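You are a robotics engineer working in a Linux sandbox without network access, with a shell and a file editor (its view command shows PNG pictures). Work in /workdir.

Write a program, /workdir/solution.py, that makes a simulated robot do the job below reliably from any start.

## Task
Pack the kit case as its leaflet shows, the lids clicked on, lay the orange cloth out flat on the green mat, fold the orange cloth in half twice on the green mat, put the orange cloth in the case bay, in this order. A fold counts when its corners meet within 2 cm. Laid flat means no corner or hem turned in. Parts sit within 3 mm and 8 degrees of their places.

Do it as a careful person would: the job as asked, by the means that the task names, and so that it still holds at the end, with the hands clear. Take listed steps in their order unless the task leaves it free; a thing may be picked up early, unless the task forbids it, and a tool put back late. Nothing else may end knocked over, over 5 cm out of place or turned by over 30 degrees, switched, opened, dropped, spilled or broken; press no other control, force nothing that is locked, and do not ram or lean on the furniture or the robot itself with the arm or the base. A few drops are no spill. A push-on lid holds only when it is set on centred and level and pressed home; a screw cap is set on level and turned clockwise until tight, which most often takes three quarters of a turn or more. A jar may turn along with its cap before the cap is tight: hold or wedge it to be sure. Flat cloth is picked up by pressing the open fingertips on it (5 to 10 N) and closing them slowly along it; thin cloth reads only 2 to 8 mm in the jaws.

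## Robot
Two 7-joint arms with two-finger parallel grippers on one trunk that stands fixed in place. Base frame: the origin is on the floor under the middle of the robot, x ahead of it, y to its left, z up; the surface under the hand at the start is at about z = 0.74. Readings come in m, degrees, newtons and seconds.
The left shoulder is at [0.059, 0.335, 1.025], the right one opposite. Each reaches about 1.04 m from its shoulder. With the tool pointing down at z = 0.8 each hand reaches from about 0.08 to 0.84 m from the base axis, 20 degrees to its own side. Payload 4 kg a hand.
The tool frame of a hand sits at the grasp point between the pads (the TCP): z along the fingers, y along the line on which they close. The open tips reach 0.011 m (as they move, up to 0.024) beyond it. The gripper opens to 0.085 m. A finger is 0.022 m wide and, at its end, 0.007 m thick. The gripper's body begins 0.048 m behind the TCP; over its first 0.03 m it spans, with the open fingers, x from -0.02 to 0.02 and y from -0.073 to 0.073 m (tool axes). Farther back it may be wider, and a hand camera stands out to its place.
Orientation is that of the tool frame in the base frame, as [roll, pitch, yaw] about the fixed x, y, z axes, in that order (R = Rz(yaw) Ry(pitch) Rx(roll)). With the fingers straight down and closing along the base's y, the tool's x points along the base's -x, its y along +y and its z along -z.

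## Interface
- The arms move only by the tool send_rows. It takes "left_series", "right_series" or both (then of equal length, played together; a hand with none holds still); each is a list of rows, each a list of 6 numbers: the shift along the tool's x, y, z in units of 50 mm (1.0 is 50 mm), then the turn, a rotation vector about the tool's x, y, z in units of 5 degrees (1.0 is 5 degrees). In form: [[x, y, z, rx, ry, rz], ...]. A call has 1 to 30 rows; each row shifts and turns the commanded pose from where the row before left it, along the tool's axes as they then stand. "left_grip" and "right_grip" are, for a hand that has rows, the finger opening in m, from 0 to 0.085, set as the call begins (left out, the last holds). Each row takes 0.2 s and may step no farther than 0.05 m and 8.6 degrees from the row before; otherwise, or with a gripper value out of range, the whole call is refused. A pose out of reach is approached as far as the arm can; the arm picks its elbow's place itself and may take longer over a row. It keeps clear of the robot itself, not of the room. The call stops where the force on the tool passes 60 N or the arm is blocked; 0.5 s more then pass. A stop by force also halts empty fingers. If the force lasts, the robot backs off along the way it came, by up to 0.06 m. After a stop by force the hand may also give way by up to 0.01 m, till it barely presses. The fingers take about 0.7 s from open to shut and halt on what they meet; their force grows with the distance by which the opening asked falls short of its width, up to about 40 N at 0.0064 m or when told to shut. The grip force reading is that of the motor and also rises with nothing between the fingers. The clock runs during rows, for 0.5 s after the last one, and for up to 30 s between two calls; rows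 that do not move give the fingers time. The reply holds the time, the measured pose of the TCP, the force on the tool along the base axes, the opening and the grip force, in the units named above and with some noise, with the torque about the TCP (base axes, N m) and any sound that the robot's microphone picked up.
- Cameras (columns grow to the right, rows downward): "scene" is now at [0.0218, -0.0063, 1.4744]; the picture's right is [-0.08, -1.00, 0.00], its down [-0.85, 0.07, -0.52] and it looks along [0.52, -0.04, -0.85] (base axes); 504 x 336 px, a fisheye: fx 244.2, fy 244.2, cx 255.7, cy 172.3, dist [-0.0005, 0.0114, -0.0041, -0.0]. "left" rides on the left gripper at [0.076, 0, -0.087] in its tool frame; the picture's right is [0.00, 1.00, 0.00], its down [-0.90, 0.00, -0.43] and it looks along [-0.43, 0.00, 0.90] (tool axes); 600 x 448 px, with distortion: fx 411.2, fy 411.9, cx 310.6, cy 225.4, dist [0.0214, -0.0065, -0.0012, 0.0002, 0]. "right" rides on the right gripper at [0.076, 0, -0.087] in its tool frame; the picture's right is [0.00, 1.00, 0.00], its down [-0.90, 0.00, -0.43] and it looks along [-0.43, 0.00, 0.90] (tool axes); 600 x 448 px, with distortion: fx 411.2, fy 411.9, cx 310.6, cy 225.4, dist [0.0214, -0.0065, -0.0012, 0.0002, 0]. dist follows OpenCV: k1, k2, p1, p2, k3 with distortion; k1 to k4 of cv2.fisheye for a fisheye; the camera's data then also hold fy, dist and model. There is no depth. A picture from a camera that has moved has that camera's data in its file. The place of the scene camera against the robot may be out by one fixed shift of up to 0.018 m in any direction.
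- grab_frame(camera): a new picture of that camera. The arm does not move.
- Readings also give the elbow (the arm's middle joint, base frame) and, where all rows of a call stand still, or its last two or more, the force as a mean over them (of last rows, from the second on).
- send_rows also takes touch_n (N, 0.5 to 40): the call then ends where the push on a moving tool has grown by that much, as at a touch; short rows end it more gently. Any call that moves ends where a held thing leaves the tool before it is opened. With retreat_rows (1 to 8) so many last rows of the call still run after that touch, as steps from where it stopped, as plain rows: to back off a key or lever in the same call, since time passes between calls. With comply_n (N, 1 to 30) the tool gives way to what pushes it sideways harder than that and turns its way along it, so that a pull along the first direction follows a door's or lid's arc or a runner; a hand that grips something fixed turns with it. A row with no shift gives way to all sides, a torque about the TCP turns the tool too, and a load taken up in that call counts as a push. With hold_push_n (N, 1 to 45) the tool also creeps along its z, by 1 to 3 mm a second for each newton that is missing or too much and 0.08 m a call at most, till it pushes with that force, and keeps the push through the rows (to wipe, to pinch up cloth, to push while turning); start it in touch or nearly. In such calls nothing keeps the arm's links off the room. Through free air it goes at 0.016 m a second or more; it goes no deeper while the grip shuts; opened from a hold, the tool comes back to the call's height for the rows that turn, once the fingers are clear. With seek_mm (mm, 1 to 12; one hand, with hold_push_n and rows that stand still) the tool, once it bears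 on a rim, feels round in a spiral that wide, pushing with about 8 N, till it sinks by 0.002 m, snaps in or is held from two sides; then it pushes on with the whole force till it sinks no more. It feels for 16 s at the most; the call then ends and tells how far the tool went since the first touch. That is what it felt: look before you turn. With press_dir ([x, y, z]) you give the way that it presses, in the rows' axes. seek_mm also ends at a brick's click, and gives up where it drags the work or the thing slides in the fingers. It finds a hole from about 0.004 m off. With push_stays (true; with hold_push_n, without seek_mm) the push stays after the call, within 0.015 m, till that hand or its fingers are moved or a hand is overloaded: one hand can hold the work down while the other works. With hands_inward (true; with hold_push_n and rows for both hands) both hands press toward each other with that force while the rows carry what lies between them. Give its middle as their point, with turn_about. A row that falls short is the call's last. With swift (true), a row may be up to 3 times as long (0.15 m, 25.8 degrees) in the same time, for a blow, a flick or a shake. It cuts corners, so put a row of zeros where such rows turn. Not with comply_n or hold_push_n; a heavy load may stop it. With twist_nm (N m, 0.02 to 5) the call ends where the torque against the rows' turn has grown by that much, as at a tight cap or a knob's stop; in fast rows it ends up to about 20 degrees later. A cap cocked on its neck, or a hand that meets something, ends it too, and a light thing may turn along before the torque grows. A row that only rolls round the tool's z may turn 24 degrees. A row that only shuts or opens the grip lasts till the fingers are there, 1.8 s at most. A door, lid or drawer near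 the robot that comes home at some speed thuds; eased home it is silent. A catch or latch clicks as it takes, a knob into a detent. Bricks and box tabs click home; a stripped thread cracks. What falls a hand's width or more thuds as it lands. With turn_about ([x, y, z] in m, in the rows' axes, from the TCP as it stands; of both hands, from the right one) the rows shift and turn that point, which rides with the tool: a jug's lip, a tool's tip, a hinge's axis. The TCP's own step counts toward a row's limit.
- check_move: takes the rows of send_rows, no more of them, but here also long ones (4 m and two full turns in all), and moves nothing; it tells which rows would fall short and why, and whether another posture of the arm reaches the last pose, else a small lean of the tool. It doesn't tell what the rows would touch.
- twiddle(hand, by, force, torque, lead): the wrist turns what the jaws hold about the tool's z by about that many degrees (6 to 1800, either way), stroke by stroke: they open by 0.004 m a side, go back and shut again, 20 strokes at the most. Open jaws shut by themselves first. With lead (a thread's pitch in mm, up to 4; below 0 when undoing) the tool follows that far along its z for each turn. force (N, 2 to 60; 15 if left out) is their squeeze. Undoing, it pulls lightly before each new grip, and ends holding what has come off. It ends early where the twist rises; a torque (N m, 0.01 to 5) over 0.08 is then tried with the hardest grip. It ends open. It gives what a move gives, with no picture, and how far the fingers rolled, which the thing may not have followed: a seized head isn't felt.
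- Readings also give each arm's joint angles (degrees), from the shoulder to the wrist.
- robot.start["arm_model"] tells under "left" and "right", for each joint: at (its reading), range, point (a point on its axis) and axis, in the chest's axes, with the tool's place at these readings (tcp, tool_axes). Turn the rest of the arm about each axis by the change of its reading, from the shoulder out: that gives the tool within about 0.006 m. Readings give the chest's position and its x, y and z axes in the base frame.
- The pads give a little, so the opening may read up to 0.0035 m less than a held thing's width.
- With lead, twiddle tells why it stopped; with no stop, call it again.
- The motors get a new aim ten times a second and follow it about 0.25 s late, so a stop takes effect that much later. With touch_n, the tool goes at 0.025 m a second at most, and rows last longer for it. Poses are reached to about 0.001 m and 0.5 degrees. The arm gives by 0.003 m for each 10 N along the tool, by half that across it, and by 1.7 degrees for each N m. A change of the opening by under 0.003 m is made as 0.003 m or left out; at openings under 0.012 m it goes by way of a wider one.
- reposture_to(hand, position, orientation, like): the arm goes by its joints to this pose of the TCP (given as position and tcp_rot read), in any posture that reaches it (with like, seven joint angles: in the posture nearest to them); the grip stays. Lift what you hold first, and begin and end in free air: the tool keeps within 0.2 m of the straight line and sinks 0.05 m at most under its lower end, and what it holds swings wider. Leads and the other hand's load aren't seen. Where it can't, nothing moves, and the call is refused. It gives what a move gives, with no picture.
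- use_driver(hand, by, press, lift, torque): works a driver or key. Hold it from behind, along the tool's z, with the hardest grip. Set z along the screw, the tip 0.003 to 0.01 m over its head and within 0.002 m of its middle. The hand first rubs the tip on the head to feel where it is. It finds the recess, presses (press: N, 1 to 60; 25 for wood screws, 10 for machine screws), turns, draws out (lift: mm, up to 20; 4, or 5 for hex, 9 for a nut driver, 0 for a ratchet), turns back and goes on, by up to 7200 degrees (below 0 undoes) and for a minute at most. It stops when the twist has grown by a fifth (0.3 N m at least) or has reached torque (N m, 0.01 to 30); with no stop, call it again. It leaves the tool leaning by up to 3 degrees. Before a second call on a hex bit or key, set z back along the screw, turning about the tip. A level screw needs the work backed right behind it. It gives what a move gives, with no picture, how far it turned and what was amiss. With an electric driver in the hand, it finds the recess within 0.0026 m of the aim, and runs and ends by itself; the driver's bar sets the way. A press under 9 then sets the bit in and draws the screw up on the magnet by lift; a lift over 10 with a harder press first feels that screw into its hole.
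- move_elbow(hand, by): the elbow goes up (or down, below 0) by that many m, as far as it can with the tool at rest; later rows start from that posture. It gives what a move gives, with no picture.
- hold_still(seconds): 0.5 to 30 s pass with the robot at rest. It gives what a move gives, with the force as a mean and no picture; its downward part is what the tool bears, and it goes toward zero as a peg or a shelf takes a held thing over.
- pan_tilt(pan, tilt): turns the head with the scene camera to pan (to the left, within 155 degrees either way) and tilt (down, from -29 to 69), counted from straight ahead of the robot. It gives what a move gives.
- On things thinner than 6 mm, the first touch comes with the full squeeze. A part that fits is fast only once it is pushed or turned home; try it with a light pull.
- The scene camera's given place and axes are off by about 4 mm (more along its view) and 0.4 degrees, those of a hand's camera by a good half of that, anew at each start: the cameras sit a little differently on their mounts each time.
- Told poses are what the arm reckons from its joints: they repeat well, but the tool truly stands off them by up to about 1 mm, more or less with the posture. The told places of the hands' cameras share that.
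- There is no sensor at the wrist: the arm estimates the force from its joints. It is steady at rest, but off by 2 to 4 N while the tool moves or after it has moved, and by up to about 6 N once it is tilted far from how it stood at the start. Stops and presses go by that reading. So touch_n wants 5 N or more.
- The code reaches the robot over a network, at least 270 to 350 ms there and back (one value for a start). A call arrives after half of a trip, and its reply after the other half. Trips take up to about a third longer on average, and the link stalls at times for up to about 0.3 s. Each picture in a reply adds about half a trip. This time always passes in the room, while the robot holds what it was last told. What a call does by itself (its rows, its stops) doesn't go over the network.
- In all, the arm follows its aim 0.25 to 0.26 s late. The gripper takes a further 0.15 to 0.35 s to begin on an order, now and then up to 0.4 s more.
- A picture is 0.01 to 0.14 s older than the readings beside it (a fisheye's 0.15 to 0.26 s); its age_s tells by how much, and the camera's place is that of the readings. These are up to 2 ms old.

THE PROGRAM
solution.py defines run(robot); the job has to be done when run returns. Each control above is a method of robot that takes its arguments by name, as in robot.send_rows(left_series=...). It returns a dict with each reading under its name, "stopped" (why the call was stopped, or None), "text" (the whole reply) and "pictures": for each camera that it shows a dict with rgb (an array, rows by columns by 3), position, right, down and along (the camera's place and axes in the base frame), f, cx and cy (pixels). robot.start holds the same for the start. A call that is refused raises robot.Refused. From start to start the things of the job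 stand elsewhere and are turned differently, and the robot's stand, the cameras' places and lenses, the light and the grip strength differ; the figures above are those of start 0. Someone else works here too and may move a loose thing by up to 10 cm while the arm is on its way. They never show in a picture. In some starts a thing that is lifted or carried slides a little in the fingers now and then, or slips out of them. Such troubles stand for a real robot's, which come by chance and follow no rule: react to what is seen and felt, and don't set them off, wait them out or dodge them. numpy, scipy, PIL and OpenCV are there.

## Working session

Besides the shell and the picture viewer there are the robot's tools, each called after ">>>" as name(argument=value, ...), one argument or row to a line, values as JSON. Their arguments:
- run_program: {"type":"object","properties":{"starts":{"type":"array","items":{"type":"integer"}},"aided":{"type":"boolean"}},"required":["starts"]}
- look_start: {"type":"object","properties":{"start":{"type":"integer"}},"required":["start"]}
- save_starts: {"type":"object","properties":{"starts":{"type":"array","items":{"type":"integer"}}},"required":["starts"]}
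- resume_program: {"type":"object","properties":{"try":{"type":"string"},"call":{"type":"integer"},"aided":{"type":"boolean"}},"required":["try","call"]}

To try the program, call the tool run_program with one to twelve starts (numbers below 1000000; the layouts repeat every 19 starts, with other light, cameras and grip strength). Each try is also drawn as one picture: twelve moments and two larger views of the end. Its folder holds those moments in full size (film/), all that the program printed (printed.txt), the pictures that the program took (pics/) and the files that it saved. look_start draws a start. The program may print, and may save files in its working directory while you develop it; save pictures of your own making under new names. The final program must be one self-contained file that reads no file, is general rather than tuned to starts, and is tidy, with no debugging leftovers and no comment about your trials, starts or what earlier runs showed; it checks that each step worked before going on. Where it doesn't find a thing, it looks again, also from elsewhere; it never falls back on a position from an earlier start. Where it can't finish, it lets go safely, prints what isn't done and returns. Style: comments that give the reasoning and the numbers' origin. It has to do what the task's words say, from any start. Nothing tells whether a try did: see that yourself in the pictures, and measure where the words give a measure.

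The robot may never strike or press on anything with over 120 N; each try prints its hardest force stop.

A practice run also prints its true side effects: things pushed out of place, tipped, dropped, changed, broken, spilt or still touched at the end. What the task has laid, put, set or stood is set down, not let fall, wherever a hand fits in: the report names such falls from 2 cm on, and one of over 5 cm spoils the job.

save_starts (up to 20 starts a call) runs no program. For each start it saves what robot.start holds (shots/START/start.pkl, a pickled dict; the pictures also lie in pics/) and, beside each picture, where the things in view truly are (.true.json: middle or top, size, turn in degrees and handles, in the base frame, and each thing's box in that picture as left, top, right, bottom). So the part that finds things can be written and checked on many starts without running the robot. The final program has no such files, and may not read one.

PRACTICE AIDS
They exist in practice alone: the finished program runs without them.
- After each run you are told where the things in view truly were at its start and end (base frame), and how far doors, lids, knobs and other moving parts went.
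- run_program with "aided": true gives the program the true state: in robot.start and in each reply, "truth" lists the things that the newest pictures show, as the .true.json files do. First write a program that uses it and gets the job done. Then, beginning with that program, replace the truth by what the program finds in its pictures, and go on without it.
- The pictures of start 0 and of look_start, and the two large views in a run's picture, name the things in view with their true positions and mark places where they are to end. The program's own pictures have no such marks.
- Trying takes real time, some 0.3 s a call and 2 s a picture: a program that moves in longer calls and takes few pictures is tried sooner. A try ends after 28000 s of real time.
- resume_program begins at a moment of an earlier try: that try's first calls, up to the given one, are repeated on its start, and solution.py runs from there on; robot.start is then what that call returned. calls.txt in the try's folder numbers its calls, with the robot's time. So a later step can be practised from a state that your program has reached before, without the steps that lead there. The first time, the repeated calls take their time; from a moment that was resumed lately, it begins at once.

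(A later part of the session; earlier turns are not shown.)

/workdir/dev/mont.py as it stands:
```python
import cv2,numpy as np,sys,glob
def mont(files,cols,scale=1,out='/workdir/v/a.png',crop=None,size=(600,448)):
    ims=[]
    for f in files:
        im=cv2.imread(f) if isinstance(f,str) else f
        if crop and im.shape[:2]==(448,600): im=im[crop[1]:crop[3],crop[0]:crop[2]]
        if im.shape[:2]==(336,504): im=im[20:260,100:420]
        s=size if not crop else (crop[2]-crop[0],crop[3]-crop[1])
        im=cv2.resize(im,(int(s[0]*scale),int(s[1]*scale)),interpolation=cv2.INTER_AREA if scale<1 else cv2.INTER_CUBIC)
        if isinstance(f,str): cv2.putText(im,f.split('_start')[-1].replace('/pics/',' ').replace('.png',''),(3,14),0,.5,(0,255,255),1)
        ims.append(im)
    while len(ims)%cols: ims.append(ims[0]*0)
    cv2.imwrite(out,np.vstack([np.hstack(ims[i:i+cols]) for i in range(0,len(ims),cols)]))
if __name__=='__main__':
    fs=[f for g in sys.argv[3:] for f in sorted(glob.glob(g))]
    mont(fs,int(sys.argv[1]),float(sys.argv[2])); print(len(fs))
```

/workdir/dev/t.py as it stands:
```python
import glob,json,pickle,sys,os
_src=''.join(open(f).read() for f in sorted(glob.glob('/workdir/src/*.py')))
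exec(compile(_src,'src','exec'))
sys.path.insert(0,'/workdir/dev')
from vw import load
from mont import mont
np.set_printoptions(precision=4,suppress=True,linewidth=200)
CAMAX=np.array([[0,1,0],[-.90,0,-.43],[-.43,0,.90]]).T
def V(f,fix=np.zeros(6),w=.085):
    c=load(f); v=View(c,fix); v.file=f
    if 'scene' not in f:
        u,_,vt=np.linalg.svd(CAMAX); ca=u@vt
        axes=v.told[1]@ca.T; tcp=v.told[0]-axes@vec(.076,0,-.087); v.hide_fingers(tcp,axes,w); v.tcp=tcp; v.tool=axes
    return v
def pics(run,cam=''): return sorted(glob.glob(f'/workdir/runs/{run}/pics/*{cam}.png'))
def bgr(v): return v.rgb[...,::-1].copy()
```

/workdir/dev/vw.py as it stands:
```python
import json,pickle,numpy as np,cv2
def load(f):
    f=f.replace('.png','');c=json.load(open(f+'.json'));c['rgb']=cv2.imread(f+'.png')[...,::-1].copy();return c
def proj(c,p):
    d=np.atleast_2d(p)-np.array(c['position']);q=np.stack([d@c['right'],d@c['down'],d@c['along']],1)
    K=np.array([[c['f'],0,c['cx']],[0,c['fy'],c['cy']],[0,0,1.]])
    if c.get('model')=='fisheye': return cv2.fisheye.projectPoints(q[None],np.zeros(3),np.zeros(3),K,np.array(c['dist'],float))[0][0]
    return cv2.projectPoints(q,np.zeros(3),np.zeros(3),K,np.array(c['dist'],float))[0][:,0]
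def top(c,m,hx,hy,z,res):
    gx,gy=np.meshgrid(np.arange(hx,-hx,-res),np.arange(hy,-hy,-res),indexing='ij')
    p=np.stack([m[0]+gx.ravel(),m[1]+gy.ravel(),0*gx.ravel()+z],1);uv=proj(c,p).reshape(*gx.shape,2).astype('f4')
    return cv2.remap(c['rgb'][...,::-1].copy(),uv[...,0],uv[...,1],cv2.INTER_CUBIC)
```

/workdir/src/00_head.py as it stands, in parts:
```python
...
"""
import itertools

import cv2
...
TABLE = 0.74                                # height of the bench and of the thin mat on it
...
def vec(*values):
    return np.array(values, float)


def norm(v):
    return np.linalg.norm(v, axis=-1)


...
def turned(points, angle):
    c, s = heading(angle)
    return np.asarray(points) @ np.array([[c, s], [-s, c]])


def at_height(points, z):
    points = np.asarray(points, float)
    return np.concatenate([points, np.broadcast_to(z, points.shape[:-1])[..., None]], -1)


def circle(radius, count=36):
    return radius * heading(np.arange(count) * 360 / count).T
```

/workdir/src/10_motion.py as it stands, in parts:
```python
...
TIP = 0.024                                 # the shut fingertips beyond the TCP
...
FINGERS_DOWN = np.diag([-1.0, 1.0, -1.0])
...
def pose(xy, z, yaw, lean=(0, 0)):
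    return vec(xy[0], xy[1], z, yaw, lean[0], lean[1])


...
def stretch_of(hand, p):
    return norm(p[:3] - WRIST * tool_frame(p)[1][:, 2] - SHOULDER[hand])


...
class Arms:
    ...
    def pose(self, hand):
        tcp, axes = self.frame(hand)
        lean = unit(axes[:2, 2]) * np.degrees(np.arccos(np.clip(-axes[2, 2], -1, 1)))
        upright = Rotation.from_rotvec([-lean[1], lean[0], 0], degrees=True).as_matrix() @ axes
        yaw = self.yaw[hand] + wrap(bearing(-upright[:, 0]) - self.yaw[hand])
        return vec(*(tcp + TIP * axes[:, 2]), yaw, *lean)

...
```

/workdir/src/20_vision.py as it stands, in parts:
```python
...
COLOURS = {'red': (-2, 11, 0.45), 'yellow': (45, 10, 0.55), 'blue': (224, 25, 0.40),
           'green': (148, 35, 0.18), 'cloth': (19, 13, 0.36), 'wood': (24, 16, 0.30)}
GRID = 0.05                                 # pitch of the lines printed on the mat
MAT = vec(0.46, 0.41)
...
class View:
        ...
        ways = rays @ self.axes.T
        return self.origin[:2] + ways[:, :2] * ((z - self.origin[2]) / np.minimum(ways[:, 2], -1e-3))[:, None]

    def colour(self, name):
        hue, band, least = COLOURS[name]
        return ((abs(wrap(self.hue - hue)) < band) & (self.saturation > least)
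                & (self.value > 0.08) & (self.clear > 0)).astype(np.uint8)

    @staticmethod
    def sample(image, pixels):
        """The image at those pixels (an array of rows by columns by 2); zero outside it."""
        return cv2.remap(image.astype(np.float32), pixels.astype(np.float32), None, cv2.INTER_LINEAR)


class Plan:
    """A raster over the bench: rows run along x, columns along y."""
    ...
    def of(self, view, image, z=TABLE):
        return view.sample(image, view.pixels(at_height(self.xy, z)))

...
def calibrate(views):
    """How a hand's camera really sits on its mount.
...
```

View /workdir/v/a.png

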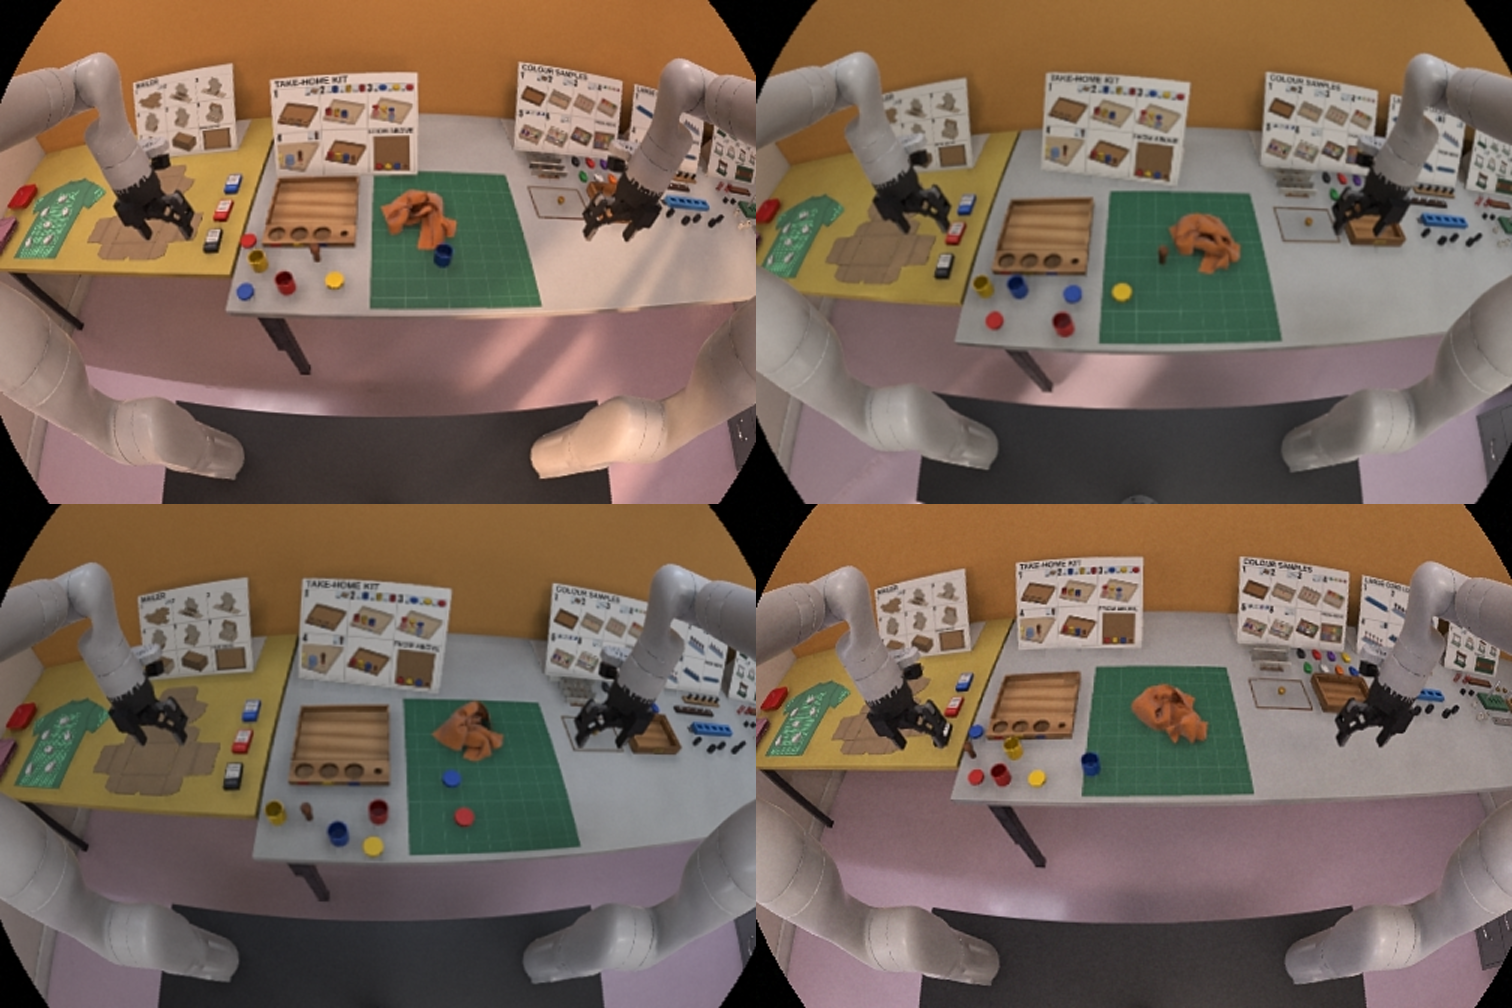

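```bash
cd /workdir; cat > dev/t4.py <<'EOF'
exec(open('/workdir/dev/t.py').read())
for s in range(19):
    T={}
    for f in glob.glob(f'/workdir/shots/{s}/**/*.true.json',recursive=True):
        d=json.load(open(f)); d=d if isinstance(d,list) else d.get('things',d)
        for t in d: T[t['name']]=t
    P={n:vec(*t['centre'])[:2] for n,t in T.items() if 'pot' in n or 'pusher' in n}
    mat=vec(*T['green mat']['top'])[:2]; case=mat+(.06,.365)
    r={n:stretch_of('left',pose(p,.76,0)) for n,p in P.items()}
    near=min(norm(P[a]-P[b]) for a in P for b in P if a<b)
    dc=min(norm(np.maximum(abs(p-case)-(.118,.12),0)) for p in P.values())
    print(s,case,len(P),'far',np.sort(list(r.values()))[-2:],'close %.3f'%min(r.values()),'gap %.3f'%near,'case %.3f'%dc,'well %.3f'%stretch_of('left',pose(case+(-.089,-.09),.76,0)),'maxy %.3f'%max(p[1]-case[1] for p in P.values()),'minx %.3f'%min(p[0]-case[0] for p in P.values()))
EOF
python3 dev/t4.py
```

```text
0 [0.595 0.15 ] 7 far [0.4634 0.5641] close 0.309 gap 0.081 case 0.038 well 0.529 maxy 0.150 minx -0.254
1 [0.695 0.2  ] 7 far [0.5381 0.6753] close 0.387 gap 0.082 case 0.037 well 0.595 maxy 0.162 minx -0.255
2 [0.645 0.25 ] 7 far [0.4354 0.4647] close 0.326 gap 0.070 case 0.055 well 0.531 maxy 0.118 minx -0.279
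3 [0.595 0.25 ] 7 far [0.4754 0.6058] close 0.295 gap 0.083 case 0.047 well 0.485 maxy 0.129 minx -0.256
4 [0.645 0.2  ] 7 far [0.4842 0.535 ] close 0.337 gap 0.073 case 0.061 well 0.550 maxy 0.090 minx -0.269
5 [0.745 0.25 ] 7 far [0.5362 0.5592] close 0.426 gap 0.061 case 0.044 well 0.626 maxy 0.126 minx -0.266
6 [0.595 0.1  ] 7 far [0.6205 0.6658] close 0.353 gap 0.075 case 0.079 well 0.557 maxy 0.137 minx -0.274
7 [0.645 0.2  ] 7 far [0.464  0.6039] close 0.328 gap 0.062 case 0.049 well 0.550 maxy 0.089 minx -0.271
8 [0.745 0.25 ] 7 far [0.5704 0.6284] close 0.435 gap 0.080 case 0.043 well 0.626 maxy 0.162 minx -0.265
9 [0.595 0.15 ] 7 far [0.5604 0.6427] close 0.318 gap 0.080 case 0.056 well 0.529 maxy 0.142 minx -0.256
10 [0.745 0.3  ] 7 far [0.5321 0.6089] close 0.447 gap 0.074 case 0.040 well 0.614 maxy 0.160 minx -0.248
11 [0.745 0.25 ] 7 far [0.544  0.5603] close 0.417 gap 0.072 case 0.047 well 0.626 maxy 0.145 minx -0.275
12 [0.645 0.25 ] 7 far [0.5749 0.6131] close 0.333 gap 0.075 case 0.042 well 0.531 maxy 0.133 minx -0.264
13 [0.645 0.2  ] 7 far [0.4394 0.6658] close 0.336 gap 0.069 case 0.045 well 0.550 maxy 0.138 minx -0.292
14 [0.695 0.25 ] 7 far [0.5113 0.5862] close 0.397 gap 0.072 case 0.063 well 0.578 maxy 0.133 minx -0.252
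15 [0.595 0.25 ] 7 far [0.4739 0.5629] close 0.300 gap 0.063 case 0.045 well 0.485 maxy 0.165 minx -0.244
16 [0.595 0.15 ] 7 far [0.452  0.5788] close 0.301 gap 0.079 case 0.053 well 0.529 maxy 0.135 minx -0.264
17 [0.595 0.15 ] 7 far [0.4781 0.517 ] close 0.293 gap 0.084 case 0.047 well 0.529 maxy 0.134 minx -0.276
18 [0.695 0.2  ] 7 far [0.5088 0.592 ] close 0.387 gap 0.064 case 0.056 well 0.595 maxy 0.137 minx -0.255
```

```bash
cd /workdir; python3 - <<'EOF'
s=open('src/20_vision.py').read()
s=s.replace("""           'green': (148, 35, 0.18), 'cloth': (19, 13, 0.36), 'wood': (24, 16, 0.30)}""",
"""           'green': (148, 35, 0.18), 'cloth': (19, 13, 0.36), 'wood': (24, 16, 0.30),
           'dark': (15, 13, 0.25)}""")
s=s.replace("""    @staticmethod
    def sample(image, pixels):""","""    @functools.cached_property
    def gradients(self):
        \"\"\"The colour gradient's squares and product, summed over the three channels.\"\"\"
        soft = cv2.GaussianBlur(self.smooth, (0, 0), 0.7)
        gy, gx = np.gradient(soft, axis=(0, 1)) / (soft.max(2, keepdims=True) + 0.15)
        return np.stack([(gx * gx).sum(2), (gx * gy).sum(2), (gy * gy).sum(2)], -1) \\
            * self.clear[..., None]

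    def edge(self, pixels, normals):
        \"\"\"How clear an edge runs across each normal, 0 to 1; grain alone gives about 0.2.\"\"\"
        nx, ny = normals.T
        weights = np.stack([nx * nx, 2 * nx * ny, ny * ny], -1).astype(np.float32)
        square = (self.sample(self.gradients, pixels) * weights).sum(-1)
        slope = np.sqrt(np.maximum(square, 0))
        return slope / (slope + 0.025)

    def sees(self, points):
        return self.sample(self.clear, self.pixels(points).reshape(1, -1, 2))[0] > 0.9

    @staticmethod
    def sample(image, pixels):""")
s+='''def strokes(corners, closed=True):
    """A line through the corners as pieces of about 4 mm, each given by its two ends."""
    corners = np.asarray(corners, float)
    pieces = []
    for a, b in list(zip(corners, np.roll(corners, -1, 0)))[:None if closed else -1]:
        stops = np.linspace(a, b, max(round(norm(b - a) / 0.004), 1) + 1)
        pieces += zip(stops, stops[1:])
    return np.array(pieces)


def fit_edges(sights, moved, spans, steps):
    """Move a model till its edges lie on those in the pictures.

    sights pairs each view with the model's strokes in it; moved(points, values) places them.
    All values within the spans are tried, so that no single edge can catch the fit, and then
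    twice more on finer steps.  Gives the values and the mean clearness of the edges.
    """
    best, steps = np.zeros(len(spans)), vec(*steps)
    counts = np.ceil(spans / steps)
    sights = [(view, lines[view.sees(lines.mean(1))]) for view, lines in sights]
    sights = [(view, lines) for view, lines in sights if len(lines)]
    if not sights:
        return best, 0.0
    for _ in range(3):
        trials = np.array(list(itertools.product(*(np.arange(-n, n + 1) for n in counts))))
        total = 0
        for view, lines in sights:
            ends = view.pixels(moved(lines, best))
            middle, run = ends.mean(1), ends[:, 1] - ends[:, 0]
            normals = run[:, ::-1] * (1, -1) / (norm(run)[:, None] + 1e-9)
            rates = [view.pixels(moved(lines, best + step)).mean(1) - middle for step in np.diag(steps)]
            total = total + view.edge(middle + np.tensordot(trials, rates, 1), normals).sum(1)
        best = best + trials[np.argmax(total)] * steps
        steps, counts = steps / 3, [3] * len(steps)
    return best, total.max() / sum(len(lines) for _, lines in sights)


def rectangle(size):
    return np.array([(-1, -1), (1, -1), (1, 1), (-1, 1)]) * size / 2


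def find_rectangle(views, colour, size, z, plan, yaws=(0,)):
    """Where a colour fills a rectangle and not the 3 cm round it: middle, yaw and a score to 1."""
    seen = sum(plan.of(view, view.clear, z) for view in views)
    share = sum(plan.of(view, view.colour(colour), z) for view in views) / np.maximum(seen, 1e-3)
    reach = int((norm(size) / 2 + 0.045) / plan.step)
    around = np.stack(np.mgrid[-reach:reach + 1, -reach:reach + 1], -1) * plan.step
    found = []
    for yaw in yaws:
        out = (abs(turned(around, -yaw)) - size / 2).max(-1)
        inside, band = out < 0, (out >= 0) & (out < 0.03)
        score = cv2.filter2D(share, -1, inside / inside.sum() - band / band.sum(),
                             borderType=cv2.BORDER_CONSTANT)
        xy, value = plan.best(score)
        found.append((xy, yaw, value))
    return max(found, key=lambda entry: entry[2])


'''
open('src/20_vision.py','w').write(s)
s=open('src/00_head.py').read()
s=s.replace("import itertools\n","import functools\nimport itertools\nfrom collections import namedtuple\n")
open('src/00_head.py','w').write(s)
EOF
cat > src/25_things.py <<'EOF'
# ---------------------------------------------------------------------------------- the kit's things
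# The case, in its own frame: a tray with 6 mm walls and, along its front, a block with the wells.

CASE = vec(0.236, 0.240)
CASE_FLOOR = TABLE + 0.006
BLOCK_TOP = TABLE + 0.022
WALL_TOP = TABLE + 0.030
BLOCK_BACK = -0.060
WELLS = [vec(-0.089, 0.084), vec(-0.089, 0.024), vec(-0.089, -0.036)]
HOLE = vec(-0.089, -0.090)
BAY_MIDDLE = vec(0.026, 0)
LEAFLET_ORDER = ('red', 'yellow', 'blue')   # the pots from left to right

# The parts are turned shapes.  hulls: convex lengths from the top down, as (radius, height).
# rings: edges on the top.  grip: the fingertips' height over the foot.  seat: the foot's height
# once packed.  mouth: the height of the opening that it goes into.
Shape = namedtuple('Shape', 'radius height hulls rings grip seat mouth')
SHAPES = {
    'pot': Shape(0.022, 0.042, [[(0.022, 0), (0.022, 0.042)]], [0.022, 0.020],
                 0.021, CASE_FLOOR, BLOCK_TOP),
    'lid': Shape(0.022, 0.016, [[(0.022, 0.006), (0.022, 0.015), (0.021, 0.016)]], [0.021],
                 0.0065, CASE_FLOOR + 0.036, CASE_FLOOR + 0.042),
    'pusher': Shape(0.012, 0.056, [[(0.009, 0.030), (0.012, 0.040), (0.012, 0.050), (0.009, 0.056)],
                                   [(0.0088, 0), (0.0088, 0.030)]], [0.009],
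                    0.032, CASE_FLOOR, BLOCK_TOP)}


class Case:
    def __init__(self, xy, yaw):
        self.xy, self.yaw = xy, yaw

    def at(self, local):
        return self.xy + turned(local, self.yaw)

    def local(self, xy):
        return turned(xy - self.xy, -self.yaw)

    def distance(self, xy):
        return norm(np.maximum(abs(self.local(xy)) - CASE / 2, 0))

    def edges(self):
        """The block's top, both edges of each well's chamfer and both of the walls' top."""
        x, y = CASE / 2
        loops = [at_height([(-x, -y), (BLOCK_BACK, -y), (BLOCK_BACK, y), (-x, y)], BLOCK_TOP),
                 at_height([(BLOCK_BACK, -y), (x, -y), (x, y), (BLOCK_BACK, y),
                            (BLOCK_BACK, y - 0.006), (x - 0.006, y - 0.006),
                            (x - 0.006, 0.006 - y), (BLOCK_BACK, 0.006 - y)], WALL_TOP)]
        for middle, radius in [*((well, 0.0226) for well in WELLS), (HOLE, 0.0094)]:
            loops += [at_height(middle + circle(radius + wider), BLOCK_TOP - 0.0015 + wider)
                      for wider in (0, 0.0015)]
        lines = np.concatenate([strokes(loop) for loop in loops])
        return at_height(self.at(lines[..., :2]), lines[..., 2])

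    def refitted(self, views, span, step):
        """The case as these views show it, and how clearly.  It turns about its middle well."""
        pivot, lines = self.at(WELLS[1]), self.edges()

        def moved(points, values):
            return at_height(pivot + values[:2] + turned(points[..., :2] - pivot, values[2]), points[..., 2])

        sights = []
        for view in views:
            covered = cv2.dilate(sum(view.colour(name) for name in LEAFLET_ORDER), np.ones((7, 7)))
            sights.append((view, lines[view.sample(covered, view.pixels(lines.mean(1))[None])[0] < 0.5]))
        degrees = np.degrees(1 / 0.15)          # per metre of shift at the case's far end
        values, clearness = fit_edges(sights, moved, [span, span, span * degrees],
                                      [step, step, step * degrees])
        return Case(moved(at_height(self.xy, 0), values)[:2], self.yaw + values[2]), clearness

    def colour_order(self, view):
        """The colour tags on the front, under the wells; they repeat the leaflet's picture."""
        patch = np.stack(np.meshgrid(np.linspace(-0.012, 0.012, 9), np.linspace(0.006, 0.016, 5)), -1)
        shares = {}
        for index, well in enumerate(WELLS):
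            front = np.stack([0 * patch[..., 0] - CASE[0] / 2, well[1] + patch[..., 0]], -1)
            pixels = view.pixels(at_height(self.at(front), TABLE + patch[..., 1]))
            for name in LEAFLET_ORDER:
                shares[index, name] = view.sample(view.colour(name), pixels).mean()
        order = max(itertools.permutations(LEAFLET_ORDER),
                    key=lambda order: sum(shares[entry] for entry in enumerate(order)))
        return order if min(shares[entry] for entry in enumerate(order)) > 0.3 else LEAFLET_ORDER


def part_edges(view, shape, foot, axes=np.eye(3)):
    """The edges that a part shows to a view: the rings on its top and its outline."""
    def ring(radius, height):
        return foot + at_height(circle(radius), height) @ axes.T

    lines = [strokes(ring(radius, shape.height)) for radius in shape.rings]
    nearer = []
    for hull in shape.hulls:
        points = np.concatenate([ring(*entry) for entry in hull])
        pixels = view.pixels(points).astype(np.float32)
        order = cv2.convexHull(pixels, returnPoints=False)[:, 0]
        outline = strokes(points[order])
        lines.append(outline[[all(cv2.pointPolygonTest(cover, tuple(pixel), False) < 0 for cover in nearer)
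                              for pixel in view.pixels(outline.mean(1))]])
        nearer.append(pixels[order])
    return np.concatenate(lines)


def fit_part(views, part, xy, z=TABLE, span=0.012):
    """A standing part near xy: where it is, and a score from its edges and its colour."""
    colour, kind = part
    shape = SHAPES[kind]
    views = [view for view in views
             if view.sees(at_height(xy + circle(shape.radius, 12), z + shape.height)).mean() > 0.7]
    clearness = 0.0
    for reach in (span, 0.002):
        sights = [(view, part_edges(view, shape, at_height(xy, z))) for view in views]
        shift, clearness = fit_edges(sights, lambda points, shift: points + at_height(shift, 0),
                                     [reach, reach], [0.001, 0.001])
        xy = xy + shift
    if not views:
        return xy, 0.0
    inside, outside = (at_height(xy + circle(radius), z + shape.height - depth) for radius, depth in
                       ((shape.radius - 0.003, 0.002), (shape.radius + 0.004, 0.006)))
    filled, spilt = (np.mean([view.sample(view.colour(colour), view.pixels(ring)[None]).mean()
                              for view in views]) for ring in (inside, outside))
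    return xy, clearness * min(filled / 0.8, 1) * min((1 - spilt) / 0.4, 1)


def find_part(views, part, plan, allowed):
    """The places where a part may be, best first, each with its score."""
    colour, kind = part
    shape = SHAPES[kind]
    z = TABLE + shape.height - 0.004
    disc = plan.disc(shape.radius - 0.003).astype(np.float32)
    band = plan.disc(shape.radius + 0.014).astype(np.float32)
    patch, seen = 0, 0
    for view in views:
        mask = plan.of(view, view.colour(colour), z)
        inner, whole = (cv2.filter2D(mask, -1, kernel) for kernel in (disc, band))
        patch = patch + inner / disc.sum() - (whole - inner) / (band.sum() - disc.sum())
        seen = seen + plan.of(view, view.clear, z)
    patch = np.where(allowed(plan.xy), patch / np.maximum(seen, 1), 0)
    found = []
    for _ in range(4):
        xy, value = plan.best(patch)
        if value < 0.2:
            break
        found.append(fit_part(views, part, xy))
        patch[norm(plan.xy - xy) < 0.03] = 0
    return sorted(found, key=lambda entry: -entry[1])


EOF
cat > dev/t5.py <<'EOF'
exec(open('/workdir/dev/t.py').read())
import time
PARTS=[(c,k) for k in('pot','lid') for c in LEAFLET_ORDER]+[('dark','pusher')]
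TN=lambda p:{'pot':'%s parts pot','lid':'%s pot lid','pusher':'%s pusher'}[p[1]]%p[0]
for run in ('022_start1','022_start3','022_start10'):
    T=json.load(open(f'/workdir/runs/{run}/truth.json')); fs=pics(run,'left'); fix=calibrate([V(f) for f in fs[1:5]])
    sc=V(pics(run,'scene')[-1]); t=time.time(); P=Plan((.1,-.9),(1.1,.9),.005)
    print(run,'mat',find_rectangle([sc],'green',MAT,TABLE,P),T['green mat']['top'])
    xy,yaw,s=find_rectangle([sc],'wood',CASE,TABLE+.015,P,range(-40,41,5)); print('case',xy,yaw,s,time.time()-t)
    vs=[V(f,fix) for f in fs[5:7]]; c,q=Case(xy,yaw).refitted(vs,.024,.002); print(c.xy,c.yaw,q,T['kit case']['centre'],c.colour_order(sc),time.time()-t)
    for f in fs[7:10]:
        c2,q=c.refitted([V(f,fix)],.005,.0007); print('   ',c2.at(WELLS[1]),round(c2.yaw,2),round(q,2),'off',round(Case(c.xy+.02,0).refitted([V(f,fix)],.005,.0007)[1],2))
    vs=[V(f,fix) for f in [fs[1]]+fs[5:7]]; P=Plan(c.xy+(-.42,-.5),c.xy+(.15,.24),.002)
    for p in PARTS:
        t=time.time(); F=find_part(vs,p,P,lambda xy:c.distance(xy)>.005); tr=vec(*T[TN(p)]['centre'][:2])
        print('  ',p,[(((xy-tr)*1000).round(1).tolist(),round(float(s),2)) for xy,s in F],round(time.time()-t,2))
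    for f,p in zip(fs[10:],[('dark','pusher'),('red','pot'),('yellow','pot'),('blue','lid')]):
        v=V(f,fix,.07); tr=vec(*T[TN(p)]['centre'][:2]); o=[]
        for k in ('pot','lid','pusher'):
            xy,s=fit_part([v],(p[0],k),tr+.004); o.append((k,((xy-tr)*1000).round(1).tolist(),round(float(s),2)))
        print('  close',p,o)
EOF
python3 dev/t5.py
```

```text
022_start1 mat (array([ 0.64 , -0.175]), 0, np.float32(0.7595867)) [0.635, -0.165, 0.74]
case [0.715 0.195] -5 0.6582453 0.2080090045928955
[0.6952 0.2001] 0.09295817894065106 0.81127095 [0.695, 0.2, 0.755] ('red', 'yellow', 'blue') 3.579519510269165
    [0.6061 0.2238] 0.06 0.81 off 0.35
    [0.6057 0.224 ] -0.03 0.8 off 0.33
    [0.6059 0.2235] 0.09 0.79 off 0.34
   ('red', 'pot') [([0.2, 1.0], 0.83), ([134.7, 118.9], 0.58)] 0.46
   ('yellow', 'pot') [([0.1, 0.3], 0.83), ([-37.9, -196.5], 0.78), ([101.5, 75.6], 0.18), ([6.2, 75.1], 0.0)] 0.38
   ('blue', 'pot') [([-0.4, 0.3], 0.82), ([-87.3, 468.0], 0.76)] 0.33
   ('red', 'lid') [([-143.9, -126.3], 0.85), ([0.2, 0.5], 0.84)] 0.28
   ('yellow', 'lid') [([41.2, 198.0], 0.85), ([0.0, -0.1], 0.83), ([259.6, 278.5], 0.24), ([45.2, 285.1], 0.0)] 0.3
   ('blue', 'lid') [([0.2, -0.2], 0.84), ([97.0, -471.9], 0.84)] 0.29
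   ('dark', 'pusher') [([-0.6, -0.2], 0.85), ([179.1, 275.1], 0.19), ([-67.2, 60.6], 0.16), ([138.6, 276.5], 0.08)] 0.51
  close ('dark', 'pusher') [('pot', [12.3, 5.6], 0.14), ('lid', [-7.9, 12.2], 0.26), ('pusher', [-0.3, -0.2], 0.8)]
  close ('red', 'pot') [('pot', [-0.3, 0.7], 0.8), ('lid', [-10.6, 6.3], 0.41), ('pusher', [1.9, 8.4], 0.51)]
  close ('yellow', 'pot') [('pot', [0.0, 0.1], 0.8), ('lid', [-10.0, 5.7], 0.78), ('pusher', [-5.2, -6.1], 0.52)]
  close ('blue', 'lid') [('pot', [10.7, -7.7], 0.31), ('lid', [-0.1, -0.1], 0.8), ('pusher', [15.2, 0.7], 0.39)]
022_start3 mat (array([ 0.555, -0.115]), 0, np.float32(0.7653383)) [0.535, -0.115, 0.74]
case [0.62 0.25] 5 0.7990238 0.20725393295288086
[0.5939 0.25  ] 0.16168973000638154 0.8288585 [0.595, 0.25, 0.755] ('red', 'yellow', 'blue') 3.000725030899048
    [0.5046 0.2739] 0.1 0.82 off 0.36
    [0.505  0.2739] -0.05 0.82 off 0.34
    [0.5047 0.2739] 0.07 0.8 off 0.36
   ('red', 'pot') [([-1.0, -0.3], 0.86), ([17.1, 166.2], 0.78), ([16.6, -1.3], 0.44)] 0.47
   ('yellow', 'pot') [([1.6, -331.0], 0.85), ([-1.2, 0.1], 0.83), ([184.8, 73.7], 0.16), ([-2.1, 61.0], 0.0)] 0.34
   ('blue', 'pot') [([-0.7, -0.0], 0.85), ([-4.0, -134.5], 0.46)] 0.4
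   ('red', 'lid') [([-0.9, -0.6], 0.85), ([-20.2, -167.5], 0.7), ([-1.0, -165.9], 0.57)] 0.41
   ('yellow', 'lid') [([-1.1, 0.3], 0.91), ([-3.2, 342.2], 0.86), ([206.4, 410.0], 0.13), ([-5.1, 416.0], 0.0)] 0.38
   ('blue', 'lid') [([2.3, 132.0], 0.87), ([-1.1, 0.2], 0.84)] 0.32
   ('dark', 'pusher') [([-1.4, -0.0], 0.82), ([-22.9, -95.7], 0.44), ([49.2, 554.7], 0.4), ([-169.8, 206.2], 0.32)] 0.51
  close ('dark', 'pusher') [('pot', [2.7, 8.8], 0.13), ('lid', [-6.0, 12.1], 0.17), ('pusher', [-1.7, 0.7], 0.75)]
  close ('red', 'pot') [('pot', [-1.1, -0.1], 0.82), ('lid', [3.0, -1.9], 0.61), ('pusher', [1.3, 8.1], 0.54)]
  close ('yellow', 'pot') [('pot', [-1.4, 0.3], 0.81), ('lid', [-11.2, 6.2], 0.57), ('pusher', [-7.2, -5.7], 0.53)]
  close ('blue', 'lid') [('pot', [10.8, -4.6], 0.33), ('lid', [-0.9, 0.3], 0.81), ('pusher', [12.0, 1.4], 0.41)]
022_start10 mat (array([ 0.685, -0.07 ]), 0, np.float32(0.75647527)) [0.685, -0.065, 0.74]
case [0.745 0.3  ] 5 0.7258238 0.18819713592529297
[0.7464 0.3   ] 0.07680709369070371 0.81179714 [0.745, 0.3, 0.755] ('red', 'yellow', 'blue') 3.2535197734832764
    [0.6567 0.3238] 0.11 0.81 off 0.36
    [0.6574 0.3239] -0.01 0.8 off 0.35
    [0.657  0.3232] 0.11 0.78 off 0.35
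   ('red', 'pot') [([1.4, 0.2], 0.84), ([12.3, 70.7], 0.76)] 0.42
   ('yellow', 'pot') [([1.4, 0.0], 0.83), ([-71.7, -79.0], 0.43), ([274.9, 174.7], 0.18), ([1.4, 164.0], 0.0)] 0.5
   ('blue', 'pot') [([1.5, -0.2], 0.82), ([121.9, 323.8], 0.55)] 0.4
   ('red', 'lid') [([-10.2, -74.8], 0.86), ([1.4, 0.2], 0.84)] 0.31
   ('yellow', 'lid') [([79.8, 75.4], 0.86), ([1.1, 0.3], 0.82), ([284.4, 250.9], 0.31), ([79.4, 259.0], 0.0)] 0.48
   ('blue', 'lid') [([-127.3, -342.5], 0.85), ([1.1, 0.4], 0.84), ([-112.5, -336.4], 0.61)] 0.48
   ('dark', 'pusher') [([0.8, 0.3], 0.83), ([-39.9, -105.7], 0.37), ([196.3, 98.5], 0.23), ([156.1, 102.6], 0.14)] 0.52
  close ('dark', 'pusher') [('pot', [5.1, 8.1], 0.22), ('lid', [-6.3, 11.3], 0.34), ('pusher', [0.7, 0.0], 0.8)]
  close ('red', 'pot') [('pot', [0.7, 0.3], 0.8), ('lid', [-9.2, 5.9], 0.36), ('pusher', [3.2, 8.2], 0.52)]
  close ('yellow', 'pot') [('pot', [0.8, -0.2], 0.81), ('lid', [-8.9, 5.3], 0.76), ('pusher', [3.3, 7.8], 0.53)]
  close ('blue', 'lid') [('pot', [12.8, -3.3], 0.33), ('lid', [0.9, 0.3], 0.81), ('pusher', [11.4, 8.4], 0.25)]
```

```bash
cd /workdir; cat > dev/t6.py <<'EOF'
exec(open('/workdir/dev/t.py').read())
PARTS=[(c,k) for k in('pot','lid') for c in LEAFLET_ORDER]
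TN=lambda p:{'pot':'%s parts pot','lid':'%s pot lid','pusher':'%s pusher'}[p[1]]%p[0]
R={}
for run in ('022_start1','022_start3','022_start10'):
    T=json.load(open(f'/workdir/runs/{run}/truth.json')); fs=pics(run,'left'); fix=calibrate([V(f) for f in fs[1:5]])
    for f in fs[1:]:
        v=V(f,fix,.07 if f in fs[10:] else .085)
        for p in PARTS:
            tr=vec(*T[TN(p)]['centre'][:2])
            for k in('pot','lid'):
                z=TABLE+SHAPES[k].height; zt=TABLE+SHAPES[p[1]].height
                g=v.origin[:2]+(tr-v.origin[:2])*(v.origin[2]-z)/(v.origin[2]-zt)
                xy,s=fit_part([v],(p[0],k),g)
                if s<.5: continue
                ring=lambda r:v.sample(v.value,v.pixels(at_height(xy+circle(r),z))[None])[0]
                face=np.concatenate([ring(r) for r in(.005,.011,.017)])
                R.setdefault((p[1],k),[]).append((s,np.median(ring(.0172)/ring(.0208)),np.percentile(face,10)/np.percentile(face,90),np.mean(abs(np.log(ring(.0172)/ring(.0208))))))
for k,v in R.items(): print('true,model',k,len(v)); print(np.percentile(v,[0,10,50,90,100],axis=0).T.round(2))
EOF
python3 dev/t6.py
```

```text
true,model ('pot', 'pot') 36
[[0.78 0.8  0.82 0.86 0.86]
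 [ nan  nan  nan  nan  nan]
 [0.52 0.59 0.71 0.77 0.8 ]
 [ nan  nan  nan  nan  nan]]
true,model ('pot', 'lid') 26
[[0.56 0.74 0.83 0.87 0.87]
 [0.52 0.58 0.72 0.88 0.91]
 [0.52 0.66 0.75 0.81 0.82]
 [0.13 0.15 0.34 0.56  nan]]
true,model ('lid', 'lid') 40
[[0.76 0.79 0.82 0.86 0.91]
 [ nan  nan  nan  nan  nan]
 [0.91 0.94 0.97 0.99 0.99]
 [ nan  nan  nan  nan  nan]]
true,model ('lid', 'pot') 27
[[0.51 0.52 0.7  0.79 0.85]
 [ nan  nan  nan  nan  nan]
 [0.62 0.72 0.96 0.98 0.99]
 [ nan  nan  nan  nan  nan]]/workdir/dev/t6.py:18: RuntimeWarning: divide by zero encountered in divide
  R.setdefault((p[1],k),[]).append((s,np.median(ring(.0172)/ring(.0208)),np.percentile(face,10)/np.percentile(face,90),np.mean(abs(np.log(ring(.0172)/ring(.0208))))))
/workdir/dev/t6.py:18: RuntimeWarning: invalid value encountered in divide
  R.setdefault((p[1],k),[]).append((s,np.median(ring(.0172)/ring(.0208)),np.percentile(face,10)/np.percentile(face,90),np.mean(abs(np.log(ring(.0172)/ring(.0208))))))
numpy/lib/_function_base_impl.py:4671: RuntimeWarning: invalid value encountered in subtract
  diff_b_a = subtract(b, a)
```

```bash
cd /workdir; python3 - <<'EOF'
s=open('src/25_things.py').read()
a=s.index('def fit_part('); b=s.index('def find_part(')
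s=s[:a]+'''def likeness(view, part, xy, z):
    """0 to 1: is the top of the part's colour, set off from what is round it, and open or shut?

    A lid's face is even to within a tenth; inside a pot's rim the light falls off by a fifth
    or more.
    """
    colour, kind = part
    shape = SHAPES[kind]

    def ring(image, radius, depth=0.0):
        points = at_height(xy + circle(radius), z + shape.height - depth)
        return view.sample(image, view.pixels(points)[None])[0]

    filled = ring(view.colour(colour), shape.radius - 0.003, 0.002).mean()
    spilt = ring(view.colour(colour), shape.radius + 0.004, 0.006).mean()
    score = min(filled / 0.8, 1) * min((1 - spilt) / 0.4, 1)
    if kind == 'pusher':
        return score
    face = np.array([ring(view.value, radius) for radius in (0.005, 0.011, 0.0172)]) + 0.001
    dark, bright = np.percentile(face, [10, 90])
    under_rim = np.median(face[2] / (ring(view.value, 0.0208) + 0.001))
    shut = (np.clip((dark / bright - 0.82) / 0.08, 0, 1) + np.clip((under_rim - 0.9) / 0.07, 0, 1)) / 2
    return score * (0.4 + 0.6 * (shut if kind == 'lid' else 1 - shut))


def fit_part(views, part, xy, z=TABLE, span=0.012):
    """A part standing on the level z near xy: where it is, and a score of about 0.8 if it is."""
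    shape = SHAPES[part[1]]
    views = [view for view in views
             if view.sees(at_height(xy + circle(shape.radius, 12), z + shape.height)).mean() > 0.8]
    if not views:
        return xy, 0.0
    for reach in (span, 0.002):
        sights = [(view, part_edges(view, shape, at_height(xy, z))) for view in views]
        shift, clearness = fit_edges(sights, lambda points, shift: points + at_height(shift, 0),
                                     [reach, reach], [0.001, 0.001])
        xy = xy + shift
    return xy, clearness * np.mean([likeness(view, part, xy, z) for view in views])


def fit_held(view, kind, fingertips, axes):
    """How a part sits in the jaws: its foot's shift in the tool's axes, and its tilt.

    The jaws centre it along y, so it can only slide along x and z and turn about y.
    """
    shape = SHAPES[kind]
    upright = axes @ FINGERS_DOWN
    foot = fingertips - upright[:, 2] * shape.grip
    middle = foot + upright[:, 2] * (shape.grip + shape.height) / 2

    def moved(points, values):
        turn = Rotation.from_rotvec(axes[:, 1] * values[3], degrees=True).as_matrix()
        return middle + (points - middle) @ turn.T + axes @ values[:3]

    values, clearness = fit_edges([(view, part_edges(view, shape, foot, upright))], moved,
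                                  [0.007, 0.001, 0.008, 9], [0.0008, 0.001, 0.001, 3])
    return (moved(foot, values) - foot) @ axes, values[3], clearness


'''+s[b:]
open('src/25_things.py','w').write(s)
EOF
python3 dev/t5.py | grep -vE "^    \[|^case|mat|^\["| cut -c1-150 | head -24
cat > dev/t7.py <<'EOF'
exec(open('/workdir/dev/t.py').read())
fs=pics('022_start1','left'); fix=calibrate([V(f) for f in fs[1:5]])
c=load('/workdir/runs/022_start1/pics/000_left'); print(c['right'],c['down'],c['along'],c['position'])
st=pickle.load(open('/workdir/shots/1/start.pkl','rb'))
ax=Rotation.from_euler('xyz',st['left_tcp_rot'],degrees=True).as_matrix(); p=st['pictures']['left']; CA=ax.T@np.array([p['right'],p['down'],p['along']]).T; CP=ax.T@(vec(*p['position'])-st['left_position']); print(CA,CP)
import time
def held(f,k,w):
    v=V(f,fix,w); axes=v.told[1]@CA.T; tcp=v.told[0]-axes@CP; t=time.time()
    s,tilt,q=fit_held(v,k,tcp+TIP*axes[:,2],axes); print(f[-24:],k,(s*1000).round(1),round(tilt,1),round(q,2),round(time.time()-t,2))
for n,k in (('015','pot'),('018','pot'),('030','pot'),('034','pot'),('045','pot'),('049','pot'),('060','lid'),('064','lid'),('091','lid'),('095','lid'),('112','lid'),('116','lid'),('136','pusher'),('139','pusher')):
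    held(f'/workdir/runs/023_start1/pics/{n}_left',k,.0235 if k=='pusher' else .0435)
for f in pics('025_start1','left')[1:]: held(f,'pot',.0435)
EOF
python3 dev/t7.py
```

```text
   ('red', 'pot') [([0.2, 1.0], 0.83), ([134.7, 118.9], 0.26)] 0.61
   ('yellow', 'pot') [([0.1, 0.3], 0.83), ([-37.9, -196.5], 0.31), ([101.5, 75.6], 0.13), ([6.2, 75.1], 0.0)] 0.45
   ('blue', 'pot') [([-0.4, 0.3], 0.82), ([-87.3, 468.0], 0.3)] 0.5
   ('red', 'lid') [([0.2, 0.5], 0.84), ([-143.9, -126.3], 0.34)] 0.4
   ('yellow', 'lid') [([0.0, -0.1], 0.83), ([41.2, 198.0], 0.34), ([259.6, 278.5], 0.17), ([45.2, 285.1], 0.0)] 0.42
   ('blue', 'lid') [([0.2, -0.2], 0.84), ([97.0, -471.9], 0.34)] 0.32
   ('dark', 'pusher') [([-0.6, -0.2], 0.85), ([179.1, 275.1], 0.19), ([-67.2, 60.6], 0.16), ([138.6, 276.5], 0.08)] 0.47
  close ('dark', 'pusher') [('pot', [12.3, 5.6], 0.1), ('lid', [-7.9, 12.2], 0.18), ('pusher', [-0.3, -0.2], 0.8)]
  close ('red', 'pot') [('pot', [-0.3, 0.7], 0.8), ('lid', [-10.6, 6.3], 0.17), ('pusher', [1.9, 8.4], 0.51)]
  close ('yellow', 'pot') [('pot', [0.0, 0.1], 0.8), ('lid', [-10.0, 5.7], 0.31), ('pusher', [-5.2, -6.1], 0.52)]
  close ('blue', 'lid') [('pot', [10.7, -7.7], 0.22), ('lid', [-0.1, -0.1], 0.8), ('pusher', [15.2, 0.7], 0.39)]
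   ('red', 'pot') [([-1.0, -0.3], 0.86), ([16.6, -1.3], 0.33), ([17.1, 166.2], 0.31)] 0.7
   ('yellow', 'pot') [([-1.2, 0.1], 0.83), ([1.6, -331.0], 0.34), ([184.8, 73.7], 0.06), ([-2.1, 61.0], 0.0)] 0.45
   ('blue', 'pot') [([-0.7, -0.0], 0.85), ([-3.6, -134.4], 0.32)] 0.37
   ('red', 'lid') [([-0.9, -0.6], 0.85), ([-20.2, -167.5], 0.35), ([-20.7, -165.6], 0.35)] 0.51
   ('yellow', 'lid') [([-1.1, 0.3], 0.91), ([-3.2, 342.2], 0.34), ([206.4, 410.0], 0.1), ([-5.1, 416.0], 0.0)] 0.4
   ('blue', 'lid') [([-1.1, 0.2], 0.84), ([2.3, 132.0], 0.35)] 0.26
   ('dark', 'pusher') [([-1.4, -0.0], 0.82), ([-22.9, -95.7], 0.44), ([49.2, 554.7], 0.4), ([-169.8, 206.2], 0.32)] 0.57
  close ('dark', 'pusher') [('pot', [2.7, 8.8], 0.09), ('lid', [-6.0, 12.1], 0.12), ('pusher', [-1.7, 0.7], 0.75)]
  close ('red', 'pot') [('pot', [-1.1, -0.1], 0.82), ('lid', [3.0, -1.9], 0.37), ('pusher', [1.3, 8.1], 0.54)]
  close ('yellow', 'pot') [('pot', [-1.4, 0.3], 0.81), ('lid', [-11.2, 6.2], 0.23), ('pusher', [-7.2, -5.7], 0.53)]
  close ('blue', 'lid') [('pot', [10.8, -4.6], 0.23), ('lid', [-0.9, 0.3], 0.81), ('pusher', [12.0, 1.4], 0.41)]
   ('red', 'pot') [([1.4, 0.2], 0.84), ([12.3, 70.7], 0.31)] 0.44
   ('yellow', 'pot') [([1.4, 0.0], 0.83), ([-71.7, -79.0], 0.22), ([1.4, 164.0], 0.0), ([287.4, 158.0], 0.0)] 0.57
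[-0.0002, 1.0, -0.0017] [0.9015, 0.0009, 0.4327] [0.4327, -0.0014, -0.9015] [0.388, 0.2843, 1.1465]
[[ 0.0002 -0.9023 -0.4311]
 [ 1.      0.0001  0.0002]
 [-0.     -0.4311  0.9023]] [ 0.0758  0.0006 -0.0869]
023_start1/pics/015_left pot [-2.6  1.1  2.4] 0.0 0.79 0.22
023_start1/pics/018_left pot [-2.1  1.   2.2] 0.3 0.77 0.15
023_start1/pics/030_left pot [-2.1  1.1  5.1] -0.7 0.81 0.18
023_start1/pics/034_left pot [-1.6  1.1  5. ] 0.0 0.81 0.19
023_start1/pics/045_left pot [-3.2  1.1  4. ] 0.0 0.81 0.19
023_start1/pics/049_left pot [-2.8  1.   3.7] 0.3 0.81 0.18
023_start1/pics/060_left lid [ 1.9  1.1 -1.3] 2.7 0.74 0.14
023_start1/pics/064_left lid [ 4.3  1.1 -3.7] -10.3 0.76 0.13
023_start1/pics/091_left lid [-2.2  1.1  2.3] -6.3 0.75 0.14
023_start1/pics/095_left lid [-1.4  1.   1.2] -6.0 0.74 0.14
023_start1/pics/112_left lid [-1.3  0.9  1.6] -6.0 0.76 0.13
023_start1/pics/116_left lid [ 2.6  1.  -2.6] 2.7 0.7 0.12
023_start1/pics/136_left pusher [-0.   0.9 -2.1] 0.0 0.77 0.16
023_start1/pics/139_left pusher [ 0.8  0.9 -2.7] 0.3 0.65 0.18
start1/pics/029_left.png pot [-2.1  1.1  2.3] 0.3 0.78 0.16
start1/pics/035_left.png pot [-2.   1.   2.3] 0.7 0.78 0.16
start1/pics/042_left.png pot [-1.9  1.   2.2] 0.7 0.78 0.2
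start1/pics/048_left.png pot [-2.3  1.   2.4] 0.3 0.78 0.19
start1/pics/055_left.png pot [-1.9  1.   2.3] 0.7 0.78 0.2
start1/pics/061_left.png pot [-2.2  0.9  2.2] 0.3 0.77 0.16
start1/pics/067_left.png pot [-2.5  0.8  2.3] -0.3 0.78 0.15
start1/pics/073_left.png pot [-2.8  0.9  2.8] -0.3 0.78 0.15
start1/pics/079_left.png pot [-2.6  0.8  2.3] -0.3 0.78 0.17
start1/pics/085_left.png pot [-2.2  0.8  2.3] 0.0 0.79 0.2
```

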